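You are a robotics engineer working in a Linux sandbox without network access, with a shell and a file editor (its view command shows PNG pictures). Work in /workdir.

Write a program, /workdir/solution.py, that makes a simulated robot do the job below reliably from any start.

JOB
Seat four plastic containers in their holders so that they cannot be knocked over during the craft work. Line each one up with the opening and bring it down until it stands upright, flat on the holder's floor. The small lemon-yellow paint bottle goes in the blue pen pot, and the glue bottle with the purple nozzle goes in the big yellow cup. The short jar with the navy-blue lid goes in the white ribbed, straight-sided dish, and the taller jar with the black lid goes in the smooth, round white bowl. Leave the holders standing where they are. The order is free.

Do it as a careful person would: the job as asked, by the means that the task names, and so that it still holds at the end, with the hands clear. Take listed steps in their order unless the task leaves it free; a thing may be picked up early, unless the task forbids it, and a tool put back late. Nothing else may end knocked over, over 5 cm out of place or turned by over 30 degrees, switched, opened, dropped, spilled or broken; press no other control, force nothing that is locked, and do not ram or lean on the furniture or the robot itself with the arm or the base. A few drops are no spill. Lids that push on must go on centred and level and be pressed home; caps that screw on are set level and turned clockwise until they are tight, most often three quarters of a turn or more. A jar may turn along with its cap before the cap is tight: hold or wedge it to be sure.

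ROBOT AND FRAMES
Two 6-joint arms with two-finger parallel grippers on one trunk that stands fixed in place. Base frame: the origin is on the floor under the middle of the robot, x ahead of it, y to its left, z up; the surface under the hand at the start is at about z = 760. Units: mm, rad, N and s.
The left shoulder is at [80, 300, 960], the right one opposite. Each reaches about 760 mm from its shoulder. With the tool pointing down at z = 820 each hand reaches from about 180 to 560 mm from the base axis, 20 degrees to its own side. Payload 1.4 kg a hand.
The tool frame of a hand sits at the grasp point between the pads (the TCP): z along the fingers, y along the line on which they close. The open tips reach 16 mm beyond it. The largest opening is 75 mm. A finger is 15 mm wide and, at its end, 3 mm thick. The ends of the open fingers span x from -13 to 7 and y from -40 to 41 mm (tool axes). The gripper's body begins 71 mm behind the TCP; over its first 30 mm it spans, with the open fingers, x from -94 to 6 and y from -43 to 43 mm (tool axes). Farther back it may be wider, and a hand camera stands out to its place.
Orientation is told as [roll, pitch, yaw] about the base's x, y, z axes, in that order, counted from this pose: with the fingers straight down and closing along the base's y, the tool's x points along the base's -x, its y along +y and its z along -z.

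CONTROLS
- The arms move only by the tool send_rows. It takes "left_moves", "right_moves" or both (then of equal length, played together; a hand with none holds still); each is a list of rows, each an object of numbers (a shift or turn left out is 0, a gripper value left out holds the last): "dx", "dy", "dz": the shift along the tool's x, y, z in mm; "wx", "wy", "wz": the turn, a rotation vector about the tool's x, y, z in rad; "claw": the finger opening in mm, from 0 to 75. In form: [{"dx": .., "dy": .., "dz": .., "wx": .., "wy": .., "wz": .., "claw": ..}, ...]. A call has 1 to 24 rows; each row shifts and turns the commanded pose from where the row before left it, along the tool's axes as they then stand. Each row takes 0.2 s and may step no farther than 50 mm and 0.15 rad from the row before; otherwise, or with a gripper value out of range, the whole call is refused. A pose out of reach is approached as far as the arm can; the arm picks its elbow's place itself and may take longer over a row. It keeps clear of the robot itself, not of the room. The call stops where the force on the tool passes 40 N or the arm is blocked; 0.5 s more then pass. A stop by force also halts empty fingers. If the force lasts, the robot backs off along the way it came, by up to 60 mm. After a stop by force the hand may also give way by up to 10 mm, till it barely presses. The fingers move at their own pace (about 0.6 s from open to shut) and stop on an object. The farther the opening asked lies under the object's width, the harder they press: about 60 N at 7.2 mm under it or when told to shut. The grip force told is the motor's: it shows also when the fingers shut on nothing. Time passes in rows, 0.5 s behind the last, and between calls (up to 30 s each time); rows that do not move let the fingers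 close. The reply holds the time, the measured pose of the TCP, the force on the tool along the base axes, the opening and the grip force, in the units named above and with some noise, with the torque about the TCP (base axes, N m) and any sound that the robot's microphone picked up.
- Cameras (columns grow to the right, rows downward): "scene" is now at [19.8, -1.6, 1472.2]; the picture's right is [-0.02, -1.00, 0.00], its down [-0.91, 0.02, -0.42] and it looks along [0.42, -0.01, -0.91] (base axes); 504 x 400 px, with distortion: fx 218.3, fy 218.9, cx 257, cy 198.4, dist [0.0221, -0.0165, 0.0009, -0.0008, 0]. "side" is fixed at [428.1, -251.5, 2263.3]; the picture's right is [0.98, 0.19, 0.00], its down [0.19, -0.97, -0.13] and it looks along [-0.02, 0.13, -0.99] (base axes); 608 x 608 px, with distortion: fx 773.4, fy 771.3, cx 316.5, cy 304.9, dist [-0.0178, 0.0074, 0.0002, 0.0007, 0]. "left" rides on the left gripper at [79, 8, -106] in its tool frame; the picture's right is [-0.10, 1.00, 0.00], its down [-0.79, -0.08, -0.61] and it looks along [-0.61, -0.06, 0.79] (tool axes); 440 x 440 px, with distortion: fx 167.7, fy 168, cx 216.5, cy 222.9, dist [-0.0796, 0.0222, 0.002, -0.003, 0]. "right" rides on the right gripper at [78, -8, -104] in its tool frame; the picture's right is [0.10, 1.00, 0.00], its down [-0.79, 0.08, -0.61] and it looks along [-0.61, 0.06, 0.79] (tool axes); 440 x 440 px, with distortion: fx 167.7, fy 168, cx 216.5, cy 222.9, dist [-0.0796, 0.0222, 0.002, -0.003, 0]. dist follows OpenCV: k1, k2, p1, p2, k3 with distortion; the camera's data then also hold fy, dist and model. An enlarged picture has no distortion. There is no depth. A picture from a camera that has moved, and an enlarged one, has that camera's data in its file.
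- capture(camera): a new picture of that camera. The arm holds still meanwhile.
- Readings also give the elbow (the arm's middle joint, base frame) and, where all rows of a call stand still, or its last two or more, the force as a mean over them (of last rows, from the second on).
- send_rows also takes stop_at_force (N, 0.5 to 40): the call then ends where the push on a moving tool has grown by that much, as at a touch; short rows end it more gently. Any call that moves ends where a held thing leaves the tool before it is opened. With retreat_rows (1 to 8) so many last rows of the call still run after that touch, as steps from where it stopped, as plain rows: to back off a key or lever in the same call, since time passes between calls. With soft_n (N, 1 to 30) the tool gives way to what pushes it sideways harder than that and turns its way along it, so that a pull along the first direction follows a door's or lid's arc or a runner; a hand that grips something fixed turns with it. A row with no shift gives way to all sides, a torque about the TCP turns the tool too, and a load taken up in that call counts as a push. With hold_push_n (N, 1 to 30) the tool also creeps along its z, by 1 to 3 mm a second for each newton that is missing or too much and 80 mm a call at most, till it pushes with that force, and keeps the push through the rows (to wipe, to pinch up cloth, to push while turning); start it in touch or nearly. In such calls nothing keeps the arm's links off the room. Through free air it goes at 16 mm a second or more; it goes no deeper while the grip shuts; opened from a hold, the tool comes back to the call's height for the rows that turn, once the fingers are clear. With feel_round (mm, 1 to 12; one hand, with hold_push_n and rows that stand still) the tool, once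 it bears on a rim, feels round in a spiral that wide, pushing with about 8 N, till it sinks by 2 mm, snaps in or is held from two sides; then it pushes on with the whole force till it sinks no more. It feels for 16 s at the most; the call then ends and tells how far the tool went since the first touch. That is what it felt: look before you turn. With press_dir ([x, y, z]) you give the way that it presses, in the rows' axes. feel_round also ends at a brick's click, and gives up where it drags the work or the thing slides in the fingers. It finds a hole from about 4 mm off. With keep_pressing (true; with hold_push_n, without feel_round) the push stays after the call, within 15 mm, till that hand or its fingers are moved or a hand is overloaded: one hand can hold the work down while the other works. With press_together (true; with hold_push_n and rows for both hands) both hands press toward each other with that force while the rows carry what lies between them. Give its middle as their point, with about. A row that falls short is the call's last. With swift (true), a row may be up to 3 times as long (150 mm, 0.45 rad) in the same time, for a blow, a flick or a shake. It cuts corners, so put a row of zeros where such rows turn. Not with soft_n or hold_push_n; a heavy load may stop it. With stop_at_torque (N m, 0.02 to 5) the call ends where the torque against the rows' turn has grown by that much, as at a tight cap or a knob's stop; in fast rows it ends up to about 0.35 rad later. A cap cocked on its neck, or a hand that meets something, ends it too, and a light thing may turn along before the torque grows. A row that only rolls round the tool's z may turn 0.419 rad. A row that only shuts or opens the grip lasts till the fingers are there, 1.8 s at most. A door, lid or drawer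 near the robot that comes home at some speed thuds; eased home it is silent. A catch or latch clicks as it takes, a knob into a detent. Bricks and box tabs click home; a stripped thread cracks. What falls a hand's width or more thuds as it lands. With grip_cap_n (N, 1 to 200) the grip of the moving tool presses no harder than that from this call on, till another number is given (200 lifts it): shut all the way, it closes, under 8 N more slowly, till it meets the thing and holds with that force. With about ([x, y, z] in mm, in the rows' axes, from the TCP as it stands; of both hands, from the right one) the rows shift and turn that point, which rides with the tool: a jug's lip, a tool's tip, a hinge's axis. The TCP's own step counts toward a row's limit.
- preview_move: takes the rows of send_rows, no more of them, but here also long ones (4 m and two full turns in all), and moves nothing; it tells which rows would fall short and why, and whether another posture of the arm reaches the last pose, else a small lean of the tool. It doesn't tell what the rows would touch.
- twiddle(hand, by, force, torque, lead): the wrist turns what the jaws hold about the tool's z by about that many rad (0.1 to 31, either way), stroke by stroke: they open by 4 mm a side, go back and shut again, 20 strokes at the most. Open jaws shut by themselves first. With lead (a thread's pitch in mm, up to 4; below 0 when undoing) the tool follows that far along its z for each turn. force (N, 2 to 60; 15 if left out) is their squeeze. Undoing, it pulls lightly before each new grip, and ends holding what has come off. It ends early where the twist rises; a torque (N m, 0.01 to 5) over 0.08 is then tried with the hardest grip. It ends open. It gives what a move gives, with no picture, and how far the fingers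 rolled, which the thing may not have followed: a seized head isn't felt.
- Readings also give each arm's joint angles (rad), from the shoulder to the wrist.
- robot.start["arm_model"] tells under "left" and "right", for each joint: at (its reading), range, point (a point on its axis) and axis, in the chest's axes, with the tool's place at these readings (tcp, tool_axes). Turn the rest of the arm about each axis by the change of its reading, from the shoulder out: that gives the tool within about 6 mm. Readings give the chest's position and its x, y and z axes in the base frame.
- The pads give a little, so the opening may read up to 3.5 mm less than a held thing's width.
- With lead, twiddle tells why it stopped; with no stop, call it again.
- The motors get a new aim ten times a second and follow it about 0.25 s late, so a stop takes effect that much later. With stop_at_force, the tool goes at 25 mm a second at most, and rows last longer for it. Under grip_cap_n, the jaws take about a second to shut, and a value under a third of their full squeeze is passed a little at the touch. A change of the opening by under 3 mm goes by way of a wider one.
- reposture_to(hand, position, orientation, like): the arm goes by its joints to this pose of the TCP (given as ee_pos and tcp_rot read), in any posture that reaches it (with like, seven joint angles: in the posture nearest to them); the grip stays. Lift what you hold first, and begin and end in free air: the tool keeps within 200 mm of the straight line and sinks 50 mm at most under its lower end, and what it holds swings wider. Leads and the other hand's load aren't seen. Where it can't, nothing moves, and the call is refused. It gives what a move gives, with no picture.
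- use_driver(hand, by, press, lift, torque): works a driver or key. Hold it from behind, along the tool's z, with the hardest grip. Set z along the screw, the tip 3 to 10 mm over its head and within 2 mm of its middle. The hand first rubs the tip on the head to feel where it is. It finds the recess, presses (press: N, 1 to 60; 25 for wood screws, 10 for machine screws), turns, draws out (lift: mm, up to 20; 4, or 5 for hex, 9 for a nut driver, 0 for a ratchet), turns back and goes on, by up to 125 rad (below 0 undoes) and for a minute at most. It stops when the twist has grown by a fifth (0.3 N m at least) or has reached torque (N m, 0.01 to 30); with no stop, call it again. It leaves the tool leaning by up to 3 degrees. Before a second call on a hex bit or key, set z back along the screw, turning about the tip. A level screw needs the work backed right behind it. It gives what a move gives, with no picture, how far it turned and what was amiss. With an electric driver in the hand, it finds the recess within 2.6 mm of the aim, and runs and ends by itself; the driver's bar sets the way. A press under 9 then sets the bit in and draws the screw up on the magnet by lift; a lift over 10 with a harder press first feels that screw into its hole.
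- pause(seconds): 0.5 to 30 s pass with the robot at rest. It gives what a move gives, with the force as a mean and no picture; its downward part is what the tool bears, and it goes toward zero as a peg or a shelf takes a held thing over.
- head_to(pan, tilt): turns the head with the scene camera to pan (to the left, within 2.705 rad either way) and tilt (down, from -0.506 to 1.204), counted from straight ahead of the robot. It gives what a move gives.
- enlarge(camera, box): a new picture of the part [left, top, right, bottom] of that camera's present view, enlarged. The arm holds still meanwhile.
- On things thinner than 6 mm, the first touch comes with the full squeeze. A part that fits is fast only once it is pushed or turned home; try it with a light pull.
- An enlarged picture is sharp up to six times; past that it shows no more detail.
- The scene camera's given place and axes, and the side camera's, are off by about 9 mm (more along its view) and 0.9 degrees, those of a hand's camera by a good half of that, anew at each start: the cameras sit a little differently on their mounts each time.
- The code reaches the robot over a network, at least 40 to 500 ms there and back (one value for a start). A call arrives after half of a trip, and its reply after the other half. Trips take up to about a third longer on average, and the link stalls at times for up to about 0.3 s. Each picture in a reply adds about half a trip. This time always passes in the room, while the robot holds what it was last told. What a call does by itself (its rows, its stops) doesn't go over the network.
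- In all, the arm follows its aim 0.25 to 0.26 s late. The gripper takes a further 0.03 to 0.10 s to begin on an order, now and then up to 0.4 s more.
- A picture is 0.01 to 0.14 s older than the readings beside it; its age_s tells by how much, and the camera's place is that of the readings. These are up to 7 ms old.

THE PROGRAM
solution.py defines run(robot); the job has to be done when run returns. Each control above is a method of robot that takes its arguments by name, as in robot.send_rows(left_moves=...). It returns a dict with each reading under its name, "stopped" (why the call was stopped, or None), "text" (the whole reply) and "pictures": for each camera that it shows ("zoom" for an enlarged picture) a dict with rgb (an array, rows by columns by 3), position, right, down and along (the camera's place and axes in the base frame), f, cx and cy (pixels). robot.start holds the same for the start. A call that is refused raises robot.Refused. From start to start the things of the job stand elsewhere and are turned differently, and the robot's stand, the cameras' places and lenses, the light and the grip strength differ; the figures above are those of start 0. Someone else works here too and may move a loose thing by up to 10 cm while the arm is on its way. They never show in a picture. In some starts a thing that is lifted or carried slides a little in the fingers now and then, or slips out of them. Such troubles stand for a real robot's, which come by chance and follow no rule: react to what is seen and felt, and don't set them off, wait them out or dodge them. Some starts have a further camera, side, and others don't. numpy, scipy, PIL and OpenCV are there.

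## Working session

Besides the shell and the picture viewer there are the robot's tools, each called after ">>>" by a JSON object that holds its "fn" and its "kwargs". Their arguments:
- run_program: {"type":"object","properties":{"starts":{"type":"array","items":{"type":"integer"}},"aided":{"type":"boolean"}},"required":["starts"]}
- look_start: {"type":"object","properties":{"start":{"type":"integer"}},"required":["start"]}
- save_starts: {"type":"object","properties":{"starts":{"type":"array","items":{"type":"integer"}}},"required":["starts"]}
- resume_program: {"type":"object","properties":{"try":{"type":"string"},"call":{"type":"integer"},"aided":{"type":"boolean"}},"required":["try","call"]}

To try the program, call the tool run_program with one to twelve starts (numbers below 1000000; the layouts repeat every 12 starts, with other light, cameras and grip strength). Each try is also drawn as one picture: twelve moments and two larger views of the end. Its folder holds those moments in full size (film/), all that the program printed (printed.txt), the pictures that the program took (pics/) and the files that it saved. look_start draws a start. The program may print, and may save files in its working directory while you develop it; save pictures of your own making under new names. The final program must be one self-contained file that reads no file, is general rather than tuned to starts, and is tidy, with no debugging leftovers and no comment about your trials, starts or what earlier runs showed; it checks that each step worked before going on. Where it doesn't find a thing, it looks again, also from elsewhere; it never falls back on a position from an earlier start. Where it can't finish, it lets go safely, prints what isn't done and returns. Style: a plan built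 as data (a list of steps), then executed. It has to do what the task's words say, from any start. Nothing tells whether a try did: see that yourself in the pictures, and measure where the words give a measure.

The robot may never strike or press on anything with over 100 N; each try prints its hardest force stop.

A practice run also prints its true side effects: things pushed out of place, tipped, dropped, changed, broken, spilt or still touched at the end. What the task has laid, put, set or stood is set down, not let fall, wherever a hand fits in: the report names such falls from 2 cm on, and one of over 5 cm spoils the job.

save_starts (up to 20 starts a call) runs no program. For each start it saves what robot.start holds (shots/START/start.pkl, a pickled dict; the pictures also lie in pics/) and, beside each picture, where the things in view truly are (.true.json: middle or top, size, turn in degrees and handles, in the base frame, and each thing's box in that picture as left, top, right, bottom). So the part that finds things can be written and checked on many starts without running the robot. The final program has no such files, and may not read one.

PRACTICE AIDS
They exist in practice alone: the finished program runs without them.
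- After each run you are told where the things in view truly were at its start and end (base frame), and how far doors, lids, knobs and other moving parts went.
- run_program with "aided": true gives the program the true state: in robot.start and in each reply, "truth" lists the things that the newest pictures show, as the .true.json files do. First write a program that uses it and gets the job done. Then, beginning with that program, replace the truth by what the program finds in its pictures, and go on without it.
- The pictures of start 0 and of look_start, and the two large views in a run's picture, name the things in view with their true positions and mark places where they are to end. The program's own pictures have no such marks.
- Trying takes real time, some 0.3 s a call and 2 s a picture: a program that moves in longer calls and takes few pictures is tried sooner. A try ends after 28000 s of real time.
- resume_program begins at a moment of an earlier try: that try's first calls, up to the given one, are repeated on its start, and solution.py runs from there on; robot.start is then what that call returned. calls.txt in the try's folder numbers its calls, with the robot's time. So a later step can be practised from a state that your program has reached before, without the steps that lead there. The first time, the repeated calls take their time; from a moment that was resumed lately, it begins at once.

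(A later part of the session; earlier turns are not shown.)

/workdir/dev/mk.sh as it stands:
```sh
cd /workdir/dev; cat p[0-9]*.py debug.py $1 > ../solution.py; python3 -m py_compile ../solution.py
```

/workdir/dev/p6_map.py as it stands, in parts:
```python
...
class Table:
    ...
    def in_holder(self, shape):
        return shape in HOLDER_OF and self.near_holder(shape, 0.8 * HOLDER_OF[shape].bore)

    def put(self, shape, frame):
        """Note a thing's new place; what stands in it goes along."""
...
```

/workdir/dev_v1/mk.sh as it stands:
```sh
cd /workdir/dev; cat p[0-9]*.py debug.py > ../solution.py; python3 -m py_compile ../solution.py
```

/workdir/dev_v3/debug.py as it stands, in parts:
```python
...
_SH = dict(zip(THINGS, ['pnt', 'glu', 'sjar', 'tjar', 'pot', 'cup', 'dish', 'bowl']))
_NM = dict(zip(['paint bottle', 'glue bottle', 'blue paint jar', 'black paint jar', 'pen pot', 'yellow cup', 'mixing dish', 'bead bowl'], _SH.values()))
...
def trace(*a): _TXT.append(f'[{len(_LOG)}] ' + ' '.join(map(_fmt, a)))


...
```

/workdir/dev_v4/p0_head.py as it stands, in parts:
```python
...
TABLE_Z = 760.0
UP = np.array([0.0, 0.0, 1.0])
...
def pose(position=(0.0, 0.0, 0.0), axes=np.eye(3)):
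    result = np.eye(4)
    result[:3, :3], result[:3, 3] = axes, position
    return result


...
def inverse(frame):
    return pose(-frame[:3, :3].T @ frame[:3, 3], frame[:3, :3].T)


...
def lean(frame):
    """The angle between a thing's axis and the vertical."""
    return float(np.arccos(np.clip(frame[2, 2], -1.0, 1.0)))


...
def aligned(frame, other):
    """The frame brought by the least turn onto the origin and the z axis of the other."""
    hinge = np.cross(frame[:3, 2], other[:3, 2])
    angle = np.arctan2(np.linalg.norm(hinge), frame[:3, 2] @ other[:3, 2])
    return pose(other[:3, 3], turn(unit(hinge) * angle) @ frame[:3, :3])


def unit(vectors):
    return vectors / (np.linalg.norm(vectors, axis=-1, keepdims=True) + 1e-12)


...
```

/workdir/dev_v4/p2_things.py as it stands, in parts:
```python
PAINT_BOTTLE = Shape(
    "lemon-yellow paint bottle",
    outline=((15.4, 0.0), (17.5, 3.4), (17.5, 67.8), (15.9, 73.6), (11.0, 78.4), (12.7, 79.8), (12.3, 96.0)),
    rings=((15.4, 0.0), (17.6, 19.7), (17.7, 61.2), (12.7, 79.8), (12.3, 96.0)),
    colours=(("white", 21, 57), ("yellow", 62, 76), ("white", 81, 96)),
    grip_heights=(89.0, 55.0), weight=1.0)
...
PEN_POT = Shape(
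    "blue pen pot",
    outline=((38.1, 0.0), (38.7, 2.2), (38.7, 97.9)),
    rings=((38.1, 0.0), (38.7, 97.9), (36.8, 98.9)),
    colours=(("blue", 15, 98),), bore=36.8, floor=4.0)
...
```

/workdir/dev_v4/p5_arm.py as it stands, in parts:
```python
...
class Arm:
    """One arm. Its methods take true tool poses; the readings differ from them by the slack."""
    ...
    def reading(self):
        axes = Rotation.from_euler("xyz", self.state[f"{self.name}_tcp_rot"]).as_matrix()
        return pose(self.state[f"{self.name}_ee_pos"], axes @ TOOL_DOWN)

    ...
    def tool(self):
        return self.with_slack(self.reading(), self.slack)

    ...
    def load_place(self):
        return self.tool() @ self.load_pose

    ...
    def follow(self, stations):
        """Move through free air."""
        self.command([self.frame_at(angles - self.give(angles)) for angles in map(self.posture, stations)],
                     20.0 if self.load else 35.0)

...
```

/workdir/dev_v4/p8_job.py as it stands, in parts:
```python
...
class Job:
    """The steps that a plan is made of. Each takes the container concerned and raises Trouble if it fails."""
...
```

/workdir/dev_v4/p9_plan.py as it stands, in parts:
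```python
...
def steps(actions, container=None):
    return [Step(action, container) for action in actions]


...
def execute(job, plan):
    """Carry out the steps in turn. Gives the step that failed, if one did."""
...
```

```bash
cd /workdir/dev && cat > res.py <<'E'


# ---- practice only: resume an earlier try with the hands parked; move the paint bottle and film a fall
_send0 = Arm.send


def _watch_send(self, rows, aim, **options):
    held, load_pose = self.load, self.load_pose
    try:
        _send0(self, rows, aim, **options)
    except Trouble:
        if held and not self.load:
            trace('      FELL', held, (self.tool() @ load_pose)[:3, 3], 'lean %.1f' % np.degrees(lean(self.tool() @ load_pose)))
            t0 = self.state['clock']
            for k in range(7):
                r = self.robot.capture(camera=self.name if k % 3 < 2 else 'scene')
                t = [(t['centre'], t['tilt'], t['yaw']) for t in r['truth'] if _NM.get(t['name']) == _SH[held]]
                trace('      SEEN %.1f' % (r.get('clock', t0) - t0), *t)
                _tm.sleep(0.1 * k)
        raise


Arm.send = _watch_send


def _run(robot):
    if 'arm_model' not in robot.start:
        pics = {n: robot.capture(camera=n)['pictures'][n] for n in ('left', 'right')}
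        robot.start = {**robot.pause(seconds=0.5), 'pictures': pics, 'chest position': [0.0, 0.0, 960.0],
                       'arm_model': {n: {'point': [[60.0, 300.0 * s, -40.9], [80.0, 299.9 * s, 0.0]]} for n, s in (('left', 1), ('right', -1))}}
    job = Job(robot)
    job.ready = set(job.arms)
    execute(job, steps((Job.clear_view, Job.survey)))
    execute(job, steps((Job.choose, Job.approach, Job.grasp, Job.lift, Job.check_hold, Job.carry), PAINT_BOTTLE))
E
sh mk.sh res.py
```

```text
(no output)
```

>>> {"fn": "resume_program", "kwargs": {"try": "027_start53", "call": 42, "aided": true}}

```text
start 53: the program crashed; ended at 85 s after 0 calls; force stops 0; side effects: none; picture: runs/029_start53/film.png
truly, at the start (base frame, mm): paint bottle middle [399.0, -18.0, 806.0], turned -168.0 degrees; pen pot middle [529.0, -35.0, 809.0], turned 70.0 degrees; blue paint jar middle [430.0, 130.0, 788.0], turned -90.0 degrees; mixing dish middle [562.0, 111.0, 783.0], turned -118.0 degrees; glue bottle middle [386.0, -238.0, 847.0], turned -89.0 degrees; yellow cup middle [475.0, -354.0, 835.0], turned -177.0 degrees; black paint jar middle [445.0, 328.0, 804.0], turned -141.0 degrees; bead bowl middle [568.0, 299.0, 785.0], turned 4.0 degrees; black paint lid middle [445.0, 328.0, 845.0], turned -141.0 degrees; blue paint lid middle [430.0, 130.0, 813.0], turned -90.0 degrees; bottle cap middle [399.0, -18.0, 848.0], turned -168.0 degrees; small wooden heart middle [679.0, 410.0, 763.0], turned -80.0 degrees; pine plaque middle [730.0, 270.0, 766.0], turned -90.0 degrees; wooden star middle [743.0, 476.0, 763.0], turned -70.0 degrees; fine brush middle [749.0, 141.0, 764.0], turned -2.0 degrees; wooden tag middle [810.0, 420.0, 763.0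], turned -102.0 degrees
truly, at the end (base frame, mm): paint bottle middle [399.0, -18.0, 806.0], turned -168.0 degrees; pen pot middle [529.0, -35.0, 809.0], turned 70.0 degrees; blue paint jar middle [430.0, 130.0, 788.0], turned -90.0 degrees; mixing dish middle [562.0, 111.0, 783.0], turned -118.0 degrees; glue bottle middle [482.0, -355.0, 883.0], turned -106.0 degrees; yellow cup middle [484.0, -355.0, 835.0], turned -176.0 degrees; black paint jar middle [445.0, 328.0, 804.0], turned -141.0 degrees; bead bowl middle [568.0, 299.0, 785.0], turned 4.0 degrees; black paint lid middle [445.0, 328.0, 845.0], turned -141.0 degrees
Traceback (most recent call last):
  File "solution.py", line 1740, in run
    try: _run(_Rec(robot))
         ~~~~^^^^^^^^^^^^^
  File "solution.py", line 1774, in _run
    job = Job(robot)
  File "solution.py", line 1411, in __init__
    self.arms = [Arm(robot, "left"), Arm(robot, "right")]
                 ~~~^^^^^^^^^^^^^^^
  File "solution.py", line 826, in __init__
    self.told_mount = inverse(self.aim) @ camera_pose(self.state["pictures"][name])
                                                      ~~~~~~~~~~~~~~~~~~~~~~^^^^^^
KeyError: 'left'
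```

```bash
cd /workdir/dev && sed -i "s/if 'arm_model' not in robot.start:/if 'left' not in robot.start['pictures']:/" res.py && sh mk.sh res.py
```

```text
(no output)
```

>>> {"fn": "resume_program", "kwargs": {"try": "027_start53", "call": 42, "aided": true}}

```text
start 53: the program crashed; ended at 89 s after 6 calls; force stops 0; side effects: none; picture: runs/030_start53/film.png
truly, at the start (base frame, mm): paint bottle middle [399.0, -18.0, 806.0], turned -168.0 degrees; pen pot middle [529.0, -35.0, 809.0], turned 70.0 degrees; blue paint jar middle [430.0, 130.0, 788.0], turned -90.0 degrees; mixing dish middle [562.0, 111.0, 783.0], turned -118.0 degrees; glue bottle middle [386.0, -238.0, 847.0], turned -89.0 degrees; yellow cup middle [475.0, -354.0, 835.0], turned -177.0 degrees; black paint jar middle [445.0, 328.0, 804.0], turned -141.0 degrees; bead bowl middle [568.0, 299.0, 785.0], turned 4.0 degrees; black paint lid middle [445.0, 328.0, 845.0], turned -141.0 degrees; blue paint lid middle [430.0, 130.0, 813.0], turned -90.0 degrees; bottle cap middle [399.0, -18.0, 848.0], turned -168.0 degrees; small wooden heart middle [679.0, 410.0, 763.0], turned -80.0 degrees; pine plaque middle [730.0, 270.0, 766.0], turned -90.0 degrees; wooden star middle [743.0, 476.0, 763.0], turned -70.0 degrees; fine brush middle [749.0, 141.0, 764.0], turned -2.0 degrees; wooden tag middle [810.0, 420.0, 763.0], turned -102.0 degrees
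truly, at the end (base frame, mm): paint bottle middle [399.0, -18.0, 806.0], turned -168.0 degrees; pen pot middle [529.0, -35.0, 809.0], turned 70.0 degrees; blue paint jar middle [430.0, 130.0, 788.0], turned -90.0 degrees; mixing dish middle [562.0, 111.0, 783.0], turned -118.0 degrees; glue bottle middle [482.0, -355.0, 883.0], turned -106.0 degrees; yellow cup middle [484.0, -355.0, 835.0], turned -176.0 degrees; black paint jar middle [445.0, 328.0, 804.0], turned -141.0 degrees; bead bowl middle [568.0, 299.0, 785.0], turned 4.0 degrees; black paint lid middle [445.0, 328.0, 845.0], turned -141.0 degrees
Traceback (most recent call last):
  File "solution.py", line 1740, in run
    try: _run(_Rec(robot))
         ~~~~^^^^^^^^^^^^^
  File "solution.py", line 1776, in _run
    execute(job, steps((Job.clear_view, Job.survey)))
    ~~~~~~~^^^^^^^^^^^^^^^^^^^^^^^^^^^^^^^^^^^^^^^^^^
  File "solution.py", line 1648, in execute
    step.action(job, step.container)
    ~~~~~~~~~~~^^^^^^^^^^^^^^^^^^^^^
  File "solution.py", line 1434, in survey
    self.table.survey()
    ~~~~~~~~~~~~~~~~~^^
  File "solution.py", line 1162, in survey
    sought = {shape for shape in self.survey_from(pan, tilt, sought) if not self.in_holder(shape)}
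                                 ~~~~~~~~~~~~~~~~^^^^^^^^^^^^^^^^^^^
  File "solution.py", line 1130, in survey_from
    picture = head_picture(self.robot, pan, tilt)
  File "solution.py", line 730, in head_picture
    lens = robot.start["pictures"]["scene"]
           ~~~~~~~~~~~~~~~~~~~~~~~^^^^^^^^^
KeyError: 'scene'
```

```bash
cd /workdir/dev && sed -i "s/for n in ('left', 'right')}/for n in ('left', 'right', 'scene')}/" res.py && sh mk.sh res.py && grep -n "robot.start" p*.py
```

```text
p4_survey.py:200:    lens = robot.start["pictures"]["scene"]
p5_arm.py:82:        self.state = robot.start
```

>>> {"fn": "resume_program", "kwargs": {"try": "027_start53", "call": 42, "aided": true}}

```text
start 53: the program ran to its end; ended at 133 s after 26 calls; force stops 0; side effects: lemon bottle/cap is still touched; picture: runs/031_start53/film.png
truly, at the start (base frame, mm): paint bottle middle [399.0, -18.0, 806.0], turned -168.0 degrees; pen pot middle [529.0, -35.0, 809.0], turned 70.0 degrees; blue paint jar middle [430.0, 130.0, 788.0], turned -90.0 degrees; mixing dish middle [562.0, 111.0, 783.0], turned -118.0 degrees; glue bottle middle [386.0, -238.0, 847.0], turned -89.0 degrees; yellow cup middle [475.0, -354.0, 835.0], turned -177.0 degrees; black paint jar middle [445.0, 328.0, 804.0], turned -141.0 degrees; bead bowl middle [568.0, 299.0, 785.0], turned 4.0 degrees; black paint lid middle [445.0, 328.0, 845.0], turned -141.0 degrees; blue paint lid middle [430.0, 130.0, 813.0], turned -90.0 degrees; bottle cap middle [399.0, -18.0, 848.0], turned -168.0 degrees; small wooden heart middle [679.0, 410.0, 763.0], turned -80.0 degrees; pine plaque middle [730.0, 270.0, 766.0], turned -90.0 degrees; wooden star middle [743.0, 476.0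, 763.0], turned -70.0 degrees; fine brush middle [749.0, 141.0, 764.0], turned -2.0 degrees; wooden tag middle [810.0, 420.0, 763.0], turned -102.0 degrees
truly, at the end (base frame, mm): paint bottle middle [528.0, -33.0, 914.0], turned -174.0 degrees; pen pot middle [529.0, -35.0, 809.0], turned 70.0 degrees; blue paint jar middle [430.0, 130.0, 788.0], turned -90.0 degrees; mixing dish middle [562.0, 111.0, 783.0], turned -118.0 degrees; glue bottle middle [482.0, -355.0, 883.0], turned -106.0 degrees; yellow cup middle [484.0, -355.0, 835.0], turned -176.0 degrees; black paint jar middle [445.0, 328.0, 804.0], turned -141.0 degrees; bead bowl middle [568.0, 299.0, 785.0], turned 4.0 degrees; bottle cap middle [528.0, -34.0, 956.0], turned -174.0 degrees; blue paint lid middle [430.0, 130.0, 813.0], turned -90.0 degrees; wide brush middle [760.0, 96.0, 765.0], turned 2.0 degrees; teal flat brush middle [779.0, 39.0, 764.0], turned 7.0 degrees; fine brush middle [749.0, 141.0, 764.0], turned -2.0 degrees; black paint lid middle [445.0, 328.0, 845.0], turned -141.0 degrees; slatted wooden heart middle [829.0, -218.0, 764.0], turned 154.0 degrees; white paint lid middle [884.0, -53.0, 766.0], turned -90.0 degrees
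```

```bash
cd /workdir/dev && cat > fall.py <<'E'


# ---- practice only: let the paint bottle go at various heights and speeds and note where it ends
def _true(r, shape):
    return next(((np.array(t['centre']), t['tilt'], t['yaw']) for t in r['truth'] if _NM.get(t['name']) == _SH[shape]), None)


def _drop(job, container):
    arm = job.arm
    kind, height, step = job.case
    pot = job.table.places[PEN_POT][:3, 3]
    foot = arm.load_place()[:3, 3]
    way = unit((pot - foot) * [1, 1, 0])
    gap = np.linalg.norm((pot - foot)[:2])
    def at(dist, h): return aligned(arm.load_place(), pose(pot - way * dist + UP * h)) @ inverse(arm.load_pose)
    d = way if kind == 'across' else UP
    dist = 78.0 + (3 * step if kind == 'across' else 0)
    arm.follow([at(min(dist, gap), 25.0), at(min(dist, gap), max(height - (0 if kind == 'across' else 3 * step), 25.0))])
    v = d * step @ arm.tool()[:3, :3]
    rows = [dict(dx=float(v[0]), dy=float(v[1]), dz=float(v[2])) for _ in range(4)]
    rows[3]['claw'] = float(arm.held_at + 14)
    rows.append(dict(rows[0]))
    arm.state = arm.robot.send_rows(**{arm.name + '_moves': rows})
    arm.aim, arm.load = arm.reading(), None
    t0 = arm.state['clock']; seen = []
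    for k in range(3):
        seen.append(_true(arm.robot.capture(camera=arm.name), container))
        _tm.sleep(0.6 + 1.5 * k)
    trace('FALL', kind, height, step, (pot - way * 78.0)[:2], *seen)
    job.last = seen[-1]
    if job.last is not None and job.last[1] < 8:
        job.table.put(container, pose((*job.last[0][:2], TABLE_Z)))


def _run(robot):
    job = Job(robot)
    rng = np.random.default_rng()
    execute(job, steps((Job.clear_view, Job.survey)))
    cases = [('up', 75.0, 15.0), ('up', 115.0, 15.0), ('across', 120.0, 15.0), ('across', 120.0, 5.0)]
    for i in rng.permutation(4):
        job.case = cases[i]
        if execute(job, steps((Job.choose, Job.approach, Job.grasp, Job.lift, Job.check_hold, _drop), PAINT_BOTTLE)): break
        if job.last is None or job.last[1] >= 8 or job.table.in_holder(PAINT_BOTTLE): break
E
sh mk.sh fall.py
```

```text
(no output)
```

>>> {"fn": "run_program", "kwargs": {"starts": [0,2,3,4,5,6,7,8], "aided": true}}

```text
start 0: the program ran to its end; ended at 86 s after 47 calls; force stops 0; side effects: lemon bottle tipped; picture: runs/032_start0/film.png
truly, at the start (base frame, mm): paint bottle middle [423.0, 22.0, 806.0], turned 131.0 degrees; pen pot middle [552.0, -121.0, 809.0], turned 76.0 degrees; blue paint jar middle [430.0, 130.0, 788.0], turned -90.0 degrees; mixing dish middle [549.0, 76.0, 783.0], turned 47.0 degrees; glue bottle middle [390.0, -71.0, 847.0], turned 177.0 degrees; yellow cup middle [514.0, -398.0, 835.0], turned 78.0 degrees; black paint jar middle [408.0, 361.0, 804.0], turned -92.0 degrees; bead bowl middle [575.0, 293.0, 785.0], turned -85.0 degrees; black paint lid middle [408.0, 361.0, 845.0], turned -92.0 degrees; blue paint lid middle [430.0, 130.0, 813.0], turned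 -90.0 degrees; bottle cap middle [423.0, 22.0, 848.0], turned 131.0 degrees; small wooden heart middle [679.0, 410.0, 763.0], turned -80.0 degrees; pine plaque middle [730.0, 270.0, 766.0], turned -90.0 degrees; wooden star middle [743.0, 476.0, 763.0], turned -70.0 degrees; fine brush middle [749.0, 141.0, 764.0], turned -2.0 degrees; slatted wooden heart middle [829.0, -218.0, 764.0], turned 154.0 degrees
truly, at the end (base frame, mm): paint bottle middle [539.0, -30.0, 777.0], turned 146.0 degrees; pen pot middle [552.0, -121.0, 809.0], turned 76.0 degrees; blue paint jar middle [430.0, 130.0, 788.0], turned -90.0 degrees; mixing dish middle [549.0, 77.0, 783.0], turned 48.0 degrees; glue bottle middle [390.0, -71.0, 847.0], turned 177.0 degrees; yellow cup middle [514.0, -398.0, 835.0], turned 78.0 degrees; black paint jar middle [408.0, 361.0, 804.0], turned -92.0 degrees; bead bowl middle [575.0, 293.0, 785.0], turned -85.0 degrees; bottle cap middle [561.0, 5.0, 776.0], turned 146.0 degrees; blue paint lid middle [430.0, 130.0, 813.0], turned -90.0 degrees; black paint lid middle [408.0, 361.0, 845.0], turned -92.0 degrees; teal flat brush middle [779.0, 39.0, 764.0], turned 7.0 degrees; wide brush middle [760.0, 96.0, 765.0], turned 2.0 degrees; fine brush middle [749.0, 141.0, 764.0], turned -2.0 degrees; slatted wooden heart middle [829.0, -218.0, 764.0], turned 154.0 degrees

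start 2: the program ran to its end; ended at 45 s after 21 calls; force stops 0; side effects: lemon bottle tipped; picture: runs/032_start2/film.png
truly, at the start (base frame, mm): paint bottle middle [531.0, -54.0, 806.0], turned -102.0 degrees; pen pot middle [618.0, -137.0, 809.0], turned 177.0 degrees; blue paint jar middle [480.0, 130.0, 788.0], turned -90.0 degrees; mixing dish middle [600.0, 87.0, 783.0], turned -127.0 degrees; glue bottle middle [427.0, -143.0, 847.0], turned 141.0 degrees; yellow cup middle [581.0, -336.0, 835.0], turned -60.0 degrees; black paint jar middle [491.0, 310.0, 804.0], turned -88.0 degrees; bead bowl middle [622.0, 241.0, 785.0], turned -76.0 degrees; black paint lid middle [491.0, 310.0, 845.0], turned -88.0 degrees; blue paint lid middle [480.0, 130.0, 813.0], turned -90.0 degrees; bottle cap middle [531.0, -54.0, 848.0], turned -102.0 degrees; small wooden heart middle [729.0, 410.0, 763.0], turned -80.0 degrees; pine plaque middle [780.0, 270.0, 766.0], turned -90.0 degrees; wooden star middle [793.0, 476.0, 763.0], turned -70.0 degrees
truly, at the end (base frame, mm): paint bottle middle [510.0, -135.0, 779.0], turned 28.0 degrees; pen pot middle [618.0, -138.0, 809.0], turned 179.0 degrees; blue paint jar middle [480.0, 130.0, 788.0], turned -90.0 degrees; mixing dish middle [600.0, 87.0, 783.0], turned -127.0 degrees; glue bottle middle [427.0, -143.0, 847.0], turned 141.0 degrees; yellow cup middle [581.0, -336.0, 835.0], turned -60.0 degrees; black paint jar middle [491.0, 310.0, 804.0], turned -88.0 degrees; bead bowl middle [622.0, 241.0, 785.0], turned -76.0 degrees; bottle cap middle [513.0, -176.0, 781.0], turned 28.0 degrees; blue paint lid middle [480.0, 130.0, 813.0], turned -90.0 degrees; teal flat brush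 middle [829.0, 39.0, 764.0], turned 7.0 degrees; wide brush middle [810.0, 96.0, 765.0], turned 2.0 degrees; fine brush middle [799.0, 141.0, 764.0], turned -2.0 degrees; slatted wooden heart middle [879.0, -218.0, 764.0], turned 154.0 degrees; white paint lid middle [934.0, -53.0, 766.0], turned -90.0 degrees; black paint lid middle [491.0, 310.0, 845.0], turned -88.0 degrees
_drop: the lemon-yellow paint bottle slipped out of the fingers

start 3: the program ran to its end; ended at 58 s after 27 calls; force stops 0; side effects: lemon bottle tipped; picture: runs/032_start3/film.png
truly, at the start (base frame, mm): paint bottle middle [441.0, 8.0, 806.0], turned -36.0 degrees; pen pot middle [592.0, -109.0, 809.0], turned 48.0 degrees; blue paint jar middle [480.0, 130.0, 788.0], turned -90.0 degrees; mixing dish middle [624.0, 110.0, 783.0], turned -127.0 degrees; glue bottle middle [573.0, -228.0, 847.0], turned -148.0 degrees; yellow cup middle [549.0, -379.0, 835.0], turned -173.0 degrees; black paint jar middle [481.0, 395.0, 804.0], turned -51.0 degrees; bead bowl middle [487.0, 269.0, 785.0], turned -175.0 degrees; black paint lid middle [481.0, 395.0, 845.0], turned -51.0 degrees; blue paint lid middle [480.0, 130.0, 813.0], turned -90.0 degrees; bottle cap middle [441.0, 8.0, 848.0], turned -36.0 degrees; small wooden heart middle [729.0, 410.0, 763.0], turned -80.0 degrees; pine plaque middle [780.0, 270.0, 766.0], turned -90.0 degrees; wooden star middle [793.0, 476.0, 763.0], turned -70.0 degrees
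truly, at the end (base frame, mm): paint bottle middle [463.0, -43.0, 777.0], turned -106.0 degrees; pen pot middle [592.0, -109.0, 809.0], turned 48.0 degrees; blue paint jar middle [480.0, 130.0, 788.0], turned -90.0 degrees; mixing dish middle [624.0, 110.0, 783.0], turned -127.0 degrees; glue bottle middle [573.0, -228.0, 847.0], turned -148.0 degrees; yellow cup middle [549.0, -379.0, 835.0], turned -173.0 degrees; black paint jar middle [481.0, 395.0, 804.0], turned -51.0 degrees; bead bowl middle [487.0, 269.0, 785.0], turned -175.0 degrees; bottle cap middle [423.0, -34.0, 776.0], turned -106.0 degrees; blue paint lid middle [480.0, 130.0, 813.0], turned -90.0 degrees; black paint lid middle [481.0, 395.0, 845.0], turned -51.0 degrees; teal flat brush middle [829.0, 39.0, 764.0], turned 7.0 degrees; wide brush middle [810.0, 96.0, 765.0], turned 2.0 degrees; fine brush middle [799.0, 141.0, 764.0], turned -2.0 degrees; slatted wooden heart middle [879.0, -218.0, 764.0], turned 154.0 degrees

start 4: the program ran to its end; ended at 52 s after 25 calls; force stops 0; side effects: lemon bottle tipped; picture: runs/032_start4/film.png
truly, at the start (base frame, mm): paint bottle middle [451.0, -109.0, 806.0], turned 32.0 degrees; pen pot middle [545.0, -131.0, 809.0], turned -64.0 degrees; blue paint jar middle [430.0, 80.0, 788.0], turned -90.0 degrees; mixing dish middle [538.0, 21.0, 783.0], turned -162.0 degrees; glue bottle middle [407.0, -208.0, 847.0], turned -38.0 degrees; yellow cup middle [475.0, -350.0, 835.0], turned -84.0 degrees; black paint jar middle [438.0, 199.0, 804.0], turned 9.0 degrees; bead bowl middle [566.0, 275.0, 785.0], turned -73.0 degrees; black paint lid middle [438.0, 199.0, 845.0], turned 9.0 degrees; blue paint lid middle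 [430.0, 80.0, 813.0], turned -90.0 degrees; bottle cap middle [451.0, -109.0, 848.0], turned 32.0 degrees; small wooden heart middle [679.0, 360.0, 763.0], turned -80.0 degrees; pine plaque middle [730.0, 220.0, 766.0], turned -90.0 degrees; wooden star middle [743.0, 426.0, 763.0], turned -70.0 degrees; fine brush middle [749.0, 91.0, 764.0], turned -2.0 degrees; wooden tag middle [810.0, 370.0, 763.0], turned -102.0 degrees
truly, at the end (base frame, mm): paint bottle middle [382.0, -150.0, 777.0], turned 119.0 degrees; pen pot middle [545.0, -131.0, 809.0], turned -64.0 degrees; blue paint jar middle [430.0, 80.0, 788.0], turned -90.0 degrees; mixing dish middle [538.0, 21.0, 783.0], turned -162.0 degrees; glue bottle middle [407.0, -208.0, 847.0], turned -38.0 degrees; yellow cup middle [475.0, -350.0, 835.0], turned -84.0 degrees; black paint jar middle [438.0, 199.0, 804.0], turned 9.0 degrees; bead bowl middle [566.0, 275.0, 785.0], turned -73.0 degrees; bottle cap middle [345.0, -169.0, 776.0], turned 119.0 degrees; blue paint lid middle [430.0, 80.0, 813.0], turned -90.0 degrees; black paint lid middle [438.0, 199.0, 845.0], turned 9.0 degrees; teal flat brush middle [779.0, -11.0, 764.0], turned 7.0 degrees; wide brush middle [760.0, 46.0, 765.0], turned 2.0 degrees; fine brush middle [749.0, 91.0, 764.0], turned -2.0 degrees; slatted wooden heart middle [829.0, -268.0, 764.0], turned 154.0 degrees

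start 5: the program ran to its end; ended at 55 s after 26 calls; force stops 0; side effects: lemon bottle tipped; picture: runs/032_start5/film.png
truly, at the start (base frame, mm): paint bottle middle [399.0, -18.0, 806.0], turned -168.0 degrees; pen pot middle [529.0, -35.0, 809.0], turned 70.0 degrees; blue paint jar middle [430.0, 130.0, 788.0], turned -90.0 degrees; mixing dish middle [562.0, 111.0, 783.0], turned -118.0 degrees; glue bottle middle [386.0, -239.0, 847.0], turned -89.0 degrees; yellow cup middle [475.0, -354.0, 835.0], turned -177.0 degrees; black paint jar middle [445.0, 328.0, 804.0], turned -141.0 degrees; bead bowl middle [568.0, 299.0, 785.0], turned 4.0 degrees; black paint lid middle [445.0, 328.0, 845.0], turned -141.0 degrees; blue paint lid middle [430.0, 130.0, 813.0], turned -90.0 degrees; bottle cap middle [399.0, -18.0, 848.0], turned -168.0 degrees; small wooden heart middle [679.0, 410.0, 763.0], turned -80.0 degrees; pine plaque middle [730.0, 270.0, 766.0], turned -90.0 degrees; wooden star middle [743.0, 476.0, 763.0], turned -70.0 degrees; fine brush middle [749.0, 141.0, 764.0], turned -2.0 degrees; wooden tag middle [810.0, 420.0, 763.0], turned -102.0 degrees
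truly, at the end (base frame, mm): paint bottle middle [197.0, -10.0, 63.0], turned 90.0 degrees; pen pot middle [529.0, -35.0, 809.0], turned 70.0 degrees; blue paint jar middle [430.0, 130.0, 788.0], turned -90.0 degrees; mixing dish middle [562.0, 111.0, 783.0], turned -118.0 degrees; glue bottle middle [386.0, -239.0, 847.0], turned -89.0 degrees; yellow cup middle [475.0, -354.0, 835.0], turned -177.0 degrees; black paint jar middle [445.0, 328.0, 804.0], turned -141.0 degrees; bead bowl middle [568.0, 299.0, 785.0], turned 4.0 degrees; blue paint lid middle [430.0, 130.0, 813.0], turned -90.0 degrees; black paint lid middle [445.0, 328.0, 845.0], turned -141.0 degrees; fine brush middle [749.0, 141.0, 764.0], turned -2.0 degrees; wide brush middle [760.0, 96.0, 765.0], turned 2.0 degrees; teal flat brush middle [779.0, 39.0, 764.0], turned 7.0 degrees

start 6: the program ran to its end; ended at 50 s after 26 calls; force stops 0; side effects: lemon bottle tipped; picture: runs/032_start6/film.png
truly, at the start (base frame, mm): paint bottle middle [427.0, 44.0, 806.0], turned 130.0 degrees; pen pot middle [600.0, -157.0, 809.0], turned -52.0 degrees; blue paint jar middle [480.0, 130.0, 788.0], turned -90.0 degrees; mixing dish middle [623.0, 125.0, 783.0], turned -76.0 degrees; glue bottle middle [468.0, -115.0, 847.0], turned -45.0 degrees; yellow cup middle [530.0, -317.0, 835.0], turned -18.0 degrees; black paint jar middle [442.0, 307.0, 804.0], turned 46.0 degrees; bead bowl middle [603.0, 360.0, 785.0], turned 51.0 degrees; black paint lid middle [442.0, 307.0, 845.0], turned 46.0 degrees; blue paint lid middle [480.0, 130.0, 813.0], turned -90.0 degrees; bottle cap middle [427.0, 44.0, 848.0], turned 130.0 degrees; small wooden heart middle [729.0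, 410.0, 763.0], turned -80.0 degrees; pine plaque middle [780.0, 270.0, 766.0], turned -90.0 degrees; wooden star middle [793.0, 476.0, 763.0], turned -70.0 degrees
truly, at the end (base frame, mm): paint bottle middle [471.0, -65.0, 777.0], turned 54.0 degrees; pen pot middle [600.0, -157.0, 809.0], turned -52.0 degrees; blue paint jar middle [480.0, 130.0, 788.0], turned -90.0 degrees; mixing dish middle [623.0, 125.0, 783.0], turned -76.0 degrees; glue bottle middle [467.0, -115.0, 847.0], turned -46.0 degrees; yellow cup middle [530.0, -317.0, 835.0], turned -18.0 degrees; black paint jar middle [442.0, 307.0, 804.0], turned 46.0 degrees; bead bowl middle [603.0, 360.0, 785.0], turned 51.0 degrees; bottle cap middle [438.0, -41.0, 776.0], turned 54.0 degrees; blue paint lid middle [480.0, 130.0, 813.0], turned -90.0 degrees; teal flat brush middle [829.0, 39.0, 764.0], turned 7.0 degrees; wide brush middle [810.0, 96.0, 765.0], turned 2.0 degrees; black paint lid middle [442.0, 307.0, 845.0], turned 46.0 degrees; slatted wooden heart middle [879.0, -218.0, 764.0], turned 154.0 degrees; fine brush middle [799.0, 141.0, 764.0], turned -2.0 degrees; white paint lid middle [934.0, -53.0, 766.0], turned -90.0 degrees

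start 7: the program ran to its end; ended at 50 s after 26 calls; force stops 0; side effects: none; picture: runs/032_start7/film.png
truly, at the start (base frame, mm): paint bottle middle [439.0, 24.0, 806.0], turned -50.0 degrees; pen pot middle [522.0, -175.0, 809.0], turned 173.0 degrees; blue paint jar middle [430.0, 130.0, 788.0], turned -90.0 degrees; mixing dish middle [570.0, 113.0, 783.0], turned -44.0 degrees; glue bottle middle [413.0, -216.0, 847.0], turned -176.0 degrees; yellow cup middle [515.0, -359.0, 835.0], turned -44.0 degrees; black paint jar middle [416.0, 317.0, 804.0], turned 64.0 degrees; bead bowl middle [601.0, 273.0, 785.0], turned 98.0 degrees; black paint lid middle [416.0, 317.0, 845.0], turned 64.0 degrees; blue paint lid middle [430.0, 130.0, 813.0], turned -90.0 degrees; bottle cap middle [439.0, 24.0, 848.0], turned -51.0 degrees; small wooden heart middle [679.0, 410.0, 763.0], turned -80.0 degrees; pine plaque middle [730.0, 270.0, 766.0], turned -90.0 degrees; wooden star middle [743.0, 476.0, 763.0], turned -70.0 degrees; fine brush middle [749.0, 141.0, 764.0], turned -2.0 degrees; slatted wooden heart middle [829.0, -218.0, 764.0], turned 154.0 degrees
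truly, at the end (base frame, mm): paint bottle middle [493.0, -104.0, 806.0], turned -55.0 degrees; pen pot middle [522.0, -175.0, 809.0], turned 173.0 degrees; blue paint jar middle [430.0, 130.0, 788.0], turned -90.0 degrees; mixing dish middle [570.0, 113.0, 783.0], turned -44.0 degrees; glue bottle middle [413.0, -216.0, 847.0], turned -176.0 degrees; yellow cup middle [515.0, -359.0, 835.0], turned -44.0 degrees; black paint jar middle [416.0, 317.0, 804.0], turned 64.0 degrees; bead bowl middle [601.0, 273.0, 785.0], turned 98.0 degrees; bottle cap middle [493.0, -104.0, 848.0], turned -55.0 degrees; blue paint lid middle [430.0, 130.0, 813.0], turned -90.0 degrees; black paint lid middle [416.0, 317.0, 845.0], turned 64.0 degrees; teal flat brush middle [779.0, 39.0, 764.0], turned 7.0 degrees; slatted wooden heart middle [829.0, -218.0, 764.0], turned 154.0 degrees; wide brush middle [760.0, 96.0, 765.0], turned 2.0 degrees; fine brush middle [749.0, 141.0, 764.0], turned -2.0 degrees; white paint lid middle [884.0, -53.0, 766.0], turned -90.0 degrees
choose: the lemon-yellow paint bottle is now better placed for the other hand

start 8: the program ran to its end; ended at 47 s after 25 calls; force stops 0; side effects: lemon bottle tipped; picture: runs/032_start8/film.png
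truly, at the start (base frame, mm): paint bottle middle [561.0, 46.0, 806.0], turned -157.0 degrees; pen pot middle [483.0, -67.0, 809.0], turned -44.0 degrees; blue paint jar middle [430.0, 180.0, 788.0], turned -90.0 degrees; mixing dish middle [550.0, 159.0, 783.0], turned -15.0 degrees; glue bottle middle [412.0, 35.0, 847.0], turned -15.0 degrees; yellow cup middle [527.0, -252.0, 835.0], turned 58.0 degrees; black paint jar middle [402.0, 345.0, 804.0], turned 144.0 degrees; bead bowl middle [543.0, 421.0, 785.0], turned 102.0 degrees; black paint lid middle [402.0, 345.0, 845.0], turned 144.0 degrees; blue paint lid middle [430.0, 180.0, 813.0], turned -90.0 degrees; bottle cap middle [561.0, 46.0, 848.0], turned -157.0 degrees; small wooden heart middle [679.0, 460.0, 763.0], turned -80.0 degrees; pine plaque middle [730.0, 320.0, 766.0], turned -90.0 degrees; fine brush middle [749.0, 191.0, 764.0], turned -2.0 degrees; wooden star middle [743.0, 526.0, 763.0], turned -70.0 degrees; wide brush middle [760.0, 146.0, 765.0], turned 2.0 degrees
truly, at the end (base frame, mm): paint bottle middle [514.0, 59.0, 777.0], turned 67.0 degrees; pen pot middle [483.0, -67.0, 809.0], turned -44.0 degrees; blue paint jar middle [430.0, 180.0, 788.0], turned -90.0 degrees; mixing dish middle [550.0, 159.0, 783.0], turned -15.0 degrees; glue bottle middle [406.0, 37.0, 847.0], turned -16.0 degrees; yellow cup middle [527.0, -252.0, 835.0], turned 58.0 degrees; black paint jar middle [402.0, 345.0, 804.0], turned 144.0 degrees; bead bowl middle [543.0, 421.0, 785.0], turned 102.0 degrees; bottle cap middle [476.0, 76.0, 776.0], turned 67.0 degrees; blue paint lid middle [430.0, 180.0, 813.0], turned -90.0 degrees; teal flat brush middle [779.0, 89.0, 764.0], turned 7.0 degrees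; wide brush middle [760.0, 146.0, 765.0], turned 2.0 degrees; fine brush middle [749.0, 191.0, 764.0], turned -2.0 degrees; slatted wooden heart middle [829.0, -168.0, 764.0], turned 154.0 degrees; black paint lid middle [402.0, 345.0, 845.0], turned 144.0 degrees; white paint lid middle [884.0, -3.0, 766.0], turned -90.0 degrees
```

```bash
cd /workdir/runs; grep -H "FALL\|TROUBLE" 032_*/trace.txt | sed 's/array//g; s/  */ /g; s/.trace.txt//' | cut -c1-220
```

```text
032_start0:[25] FALL up 75.00 15.00 [496.3 -68.9] (([500., -67., 806.]), 0, 131.0) (([500., -67., 806.]), 0, 131.0) (([500., -67., 806.]), 0, 131.0)
032_start0:[47] FALL up 115.00 15.00 [495.3 -71.3] (([542., -27., 779.]), 89, 147.0) (([538., -29., 777.]), 91, 147.0) (([539., -30., 777.]), 91, 146.0)
032_start2:[21] TROUBLE the lemon-yellow paint bottle slipped out of the fingers
032_start3:[27] FALL up 115.00 15.00 [531.2 -47.9] (([463., -43., 777.]), 91, -106.0) (([463., -43., 777.]), 91, -106.0) (([463., -43., 777.]), 91, -106.0)
032_start4:[25] FALL up 75.00 15.00 [ 482.6 -129.6] (([ 380., -147., 777.]), 90, 117.0) (([ 382., -150., 777.]), 91, 119.0) (([ 382., -150., 777.]), 91, 119.0)
032_start5:[26] FALL up 115.00 15.00 [459.6 -6.3] (([197., -4., 67.]), 101, 81.0) (([197., -10., 63.]), 91, 90.0) (([197., -10., 63.]), 91, 90.0)
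032_start6:[26] FALL up 75.00 15.00 [542.6 -87.6] (([473., -63., 777.]), 90, 54.0) (([471., -65., 777.]), 91, 54.0) (([471., -65., 777.]), 91, 54.0)
032_start7:[26] FALL up 75.00 15.00 [ 484.3 -103.9] (([ 493., -104., 806.]), 0, -55.0) (([ 493., -104., 806.]), 0, -55.0) (([ 493., -104., 806.]), 0, -55.0)
032_start7:[26] TROUBLE the lemon-yellow paint bottle is now better placed for the other hand
032_start8:[25] FALL across 120.00 15.00 [528.4 -8.6] (([502., 32., 777.]), 90, -115.0) (([514., 59., 777.]), 91, 67.0) (([514., 59., 777.]), 91, 67.0)
```

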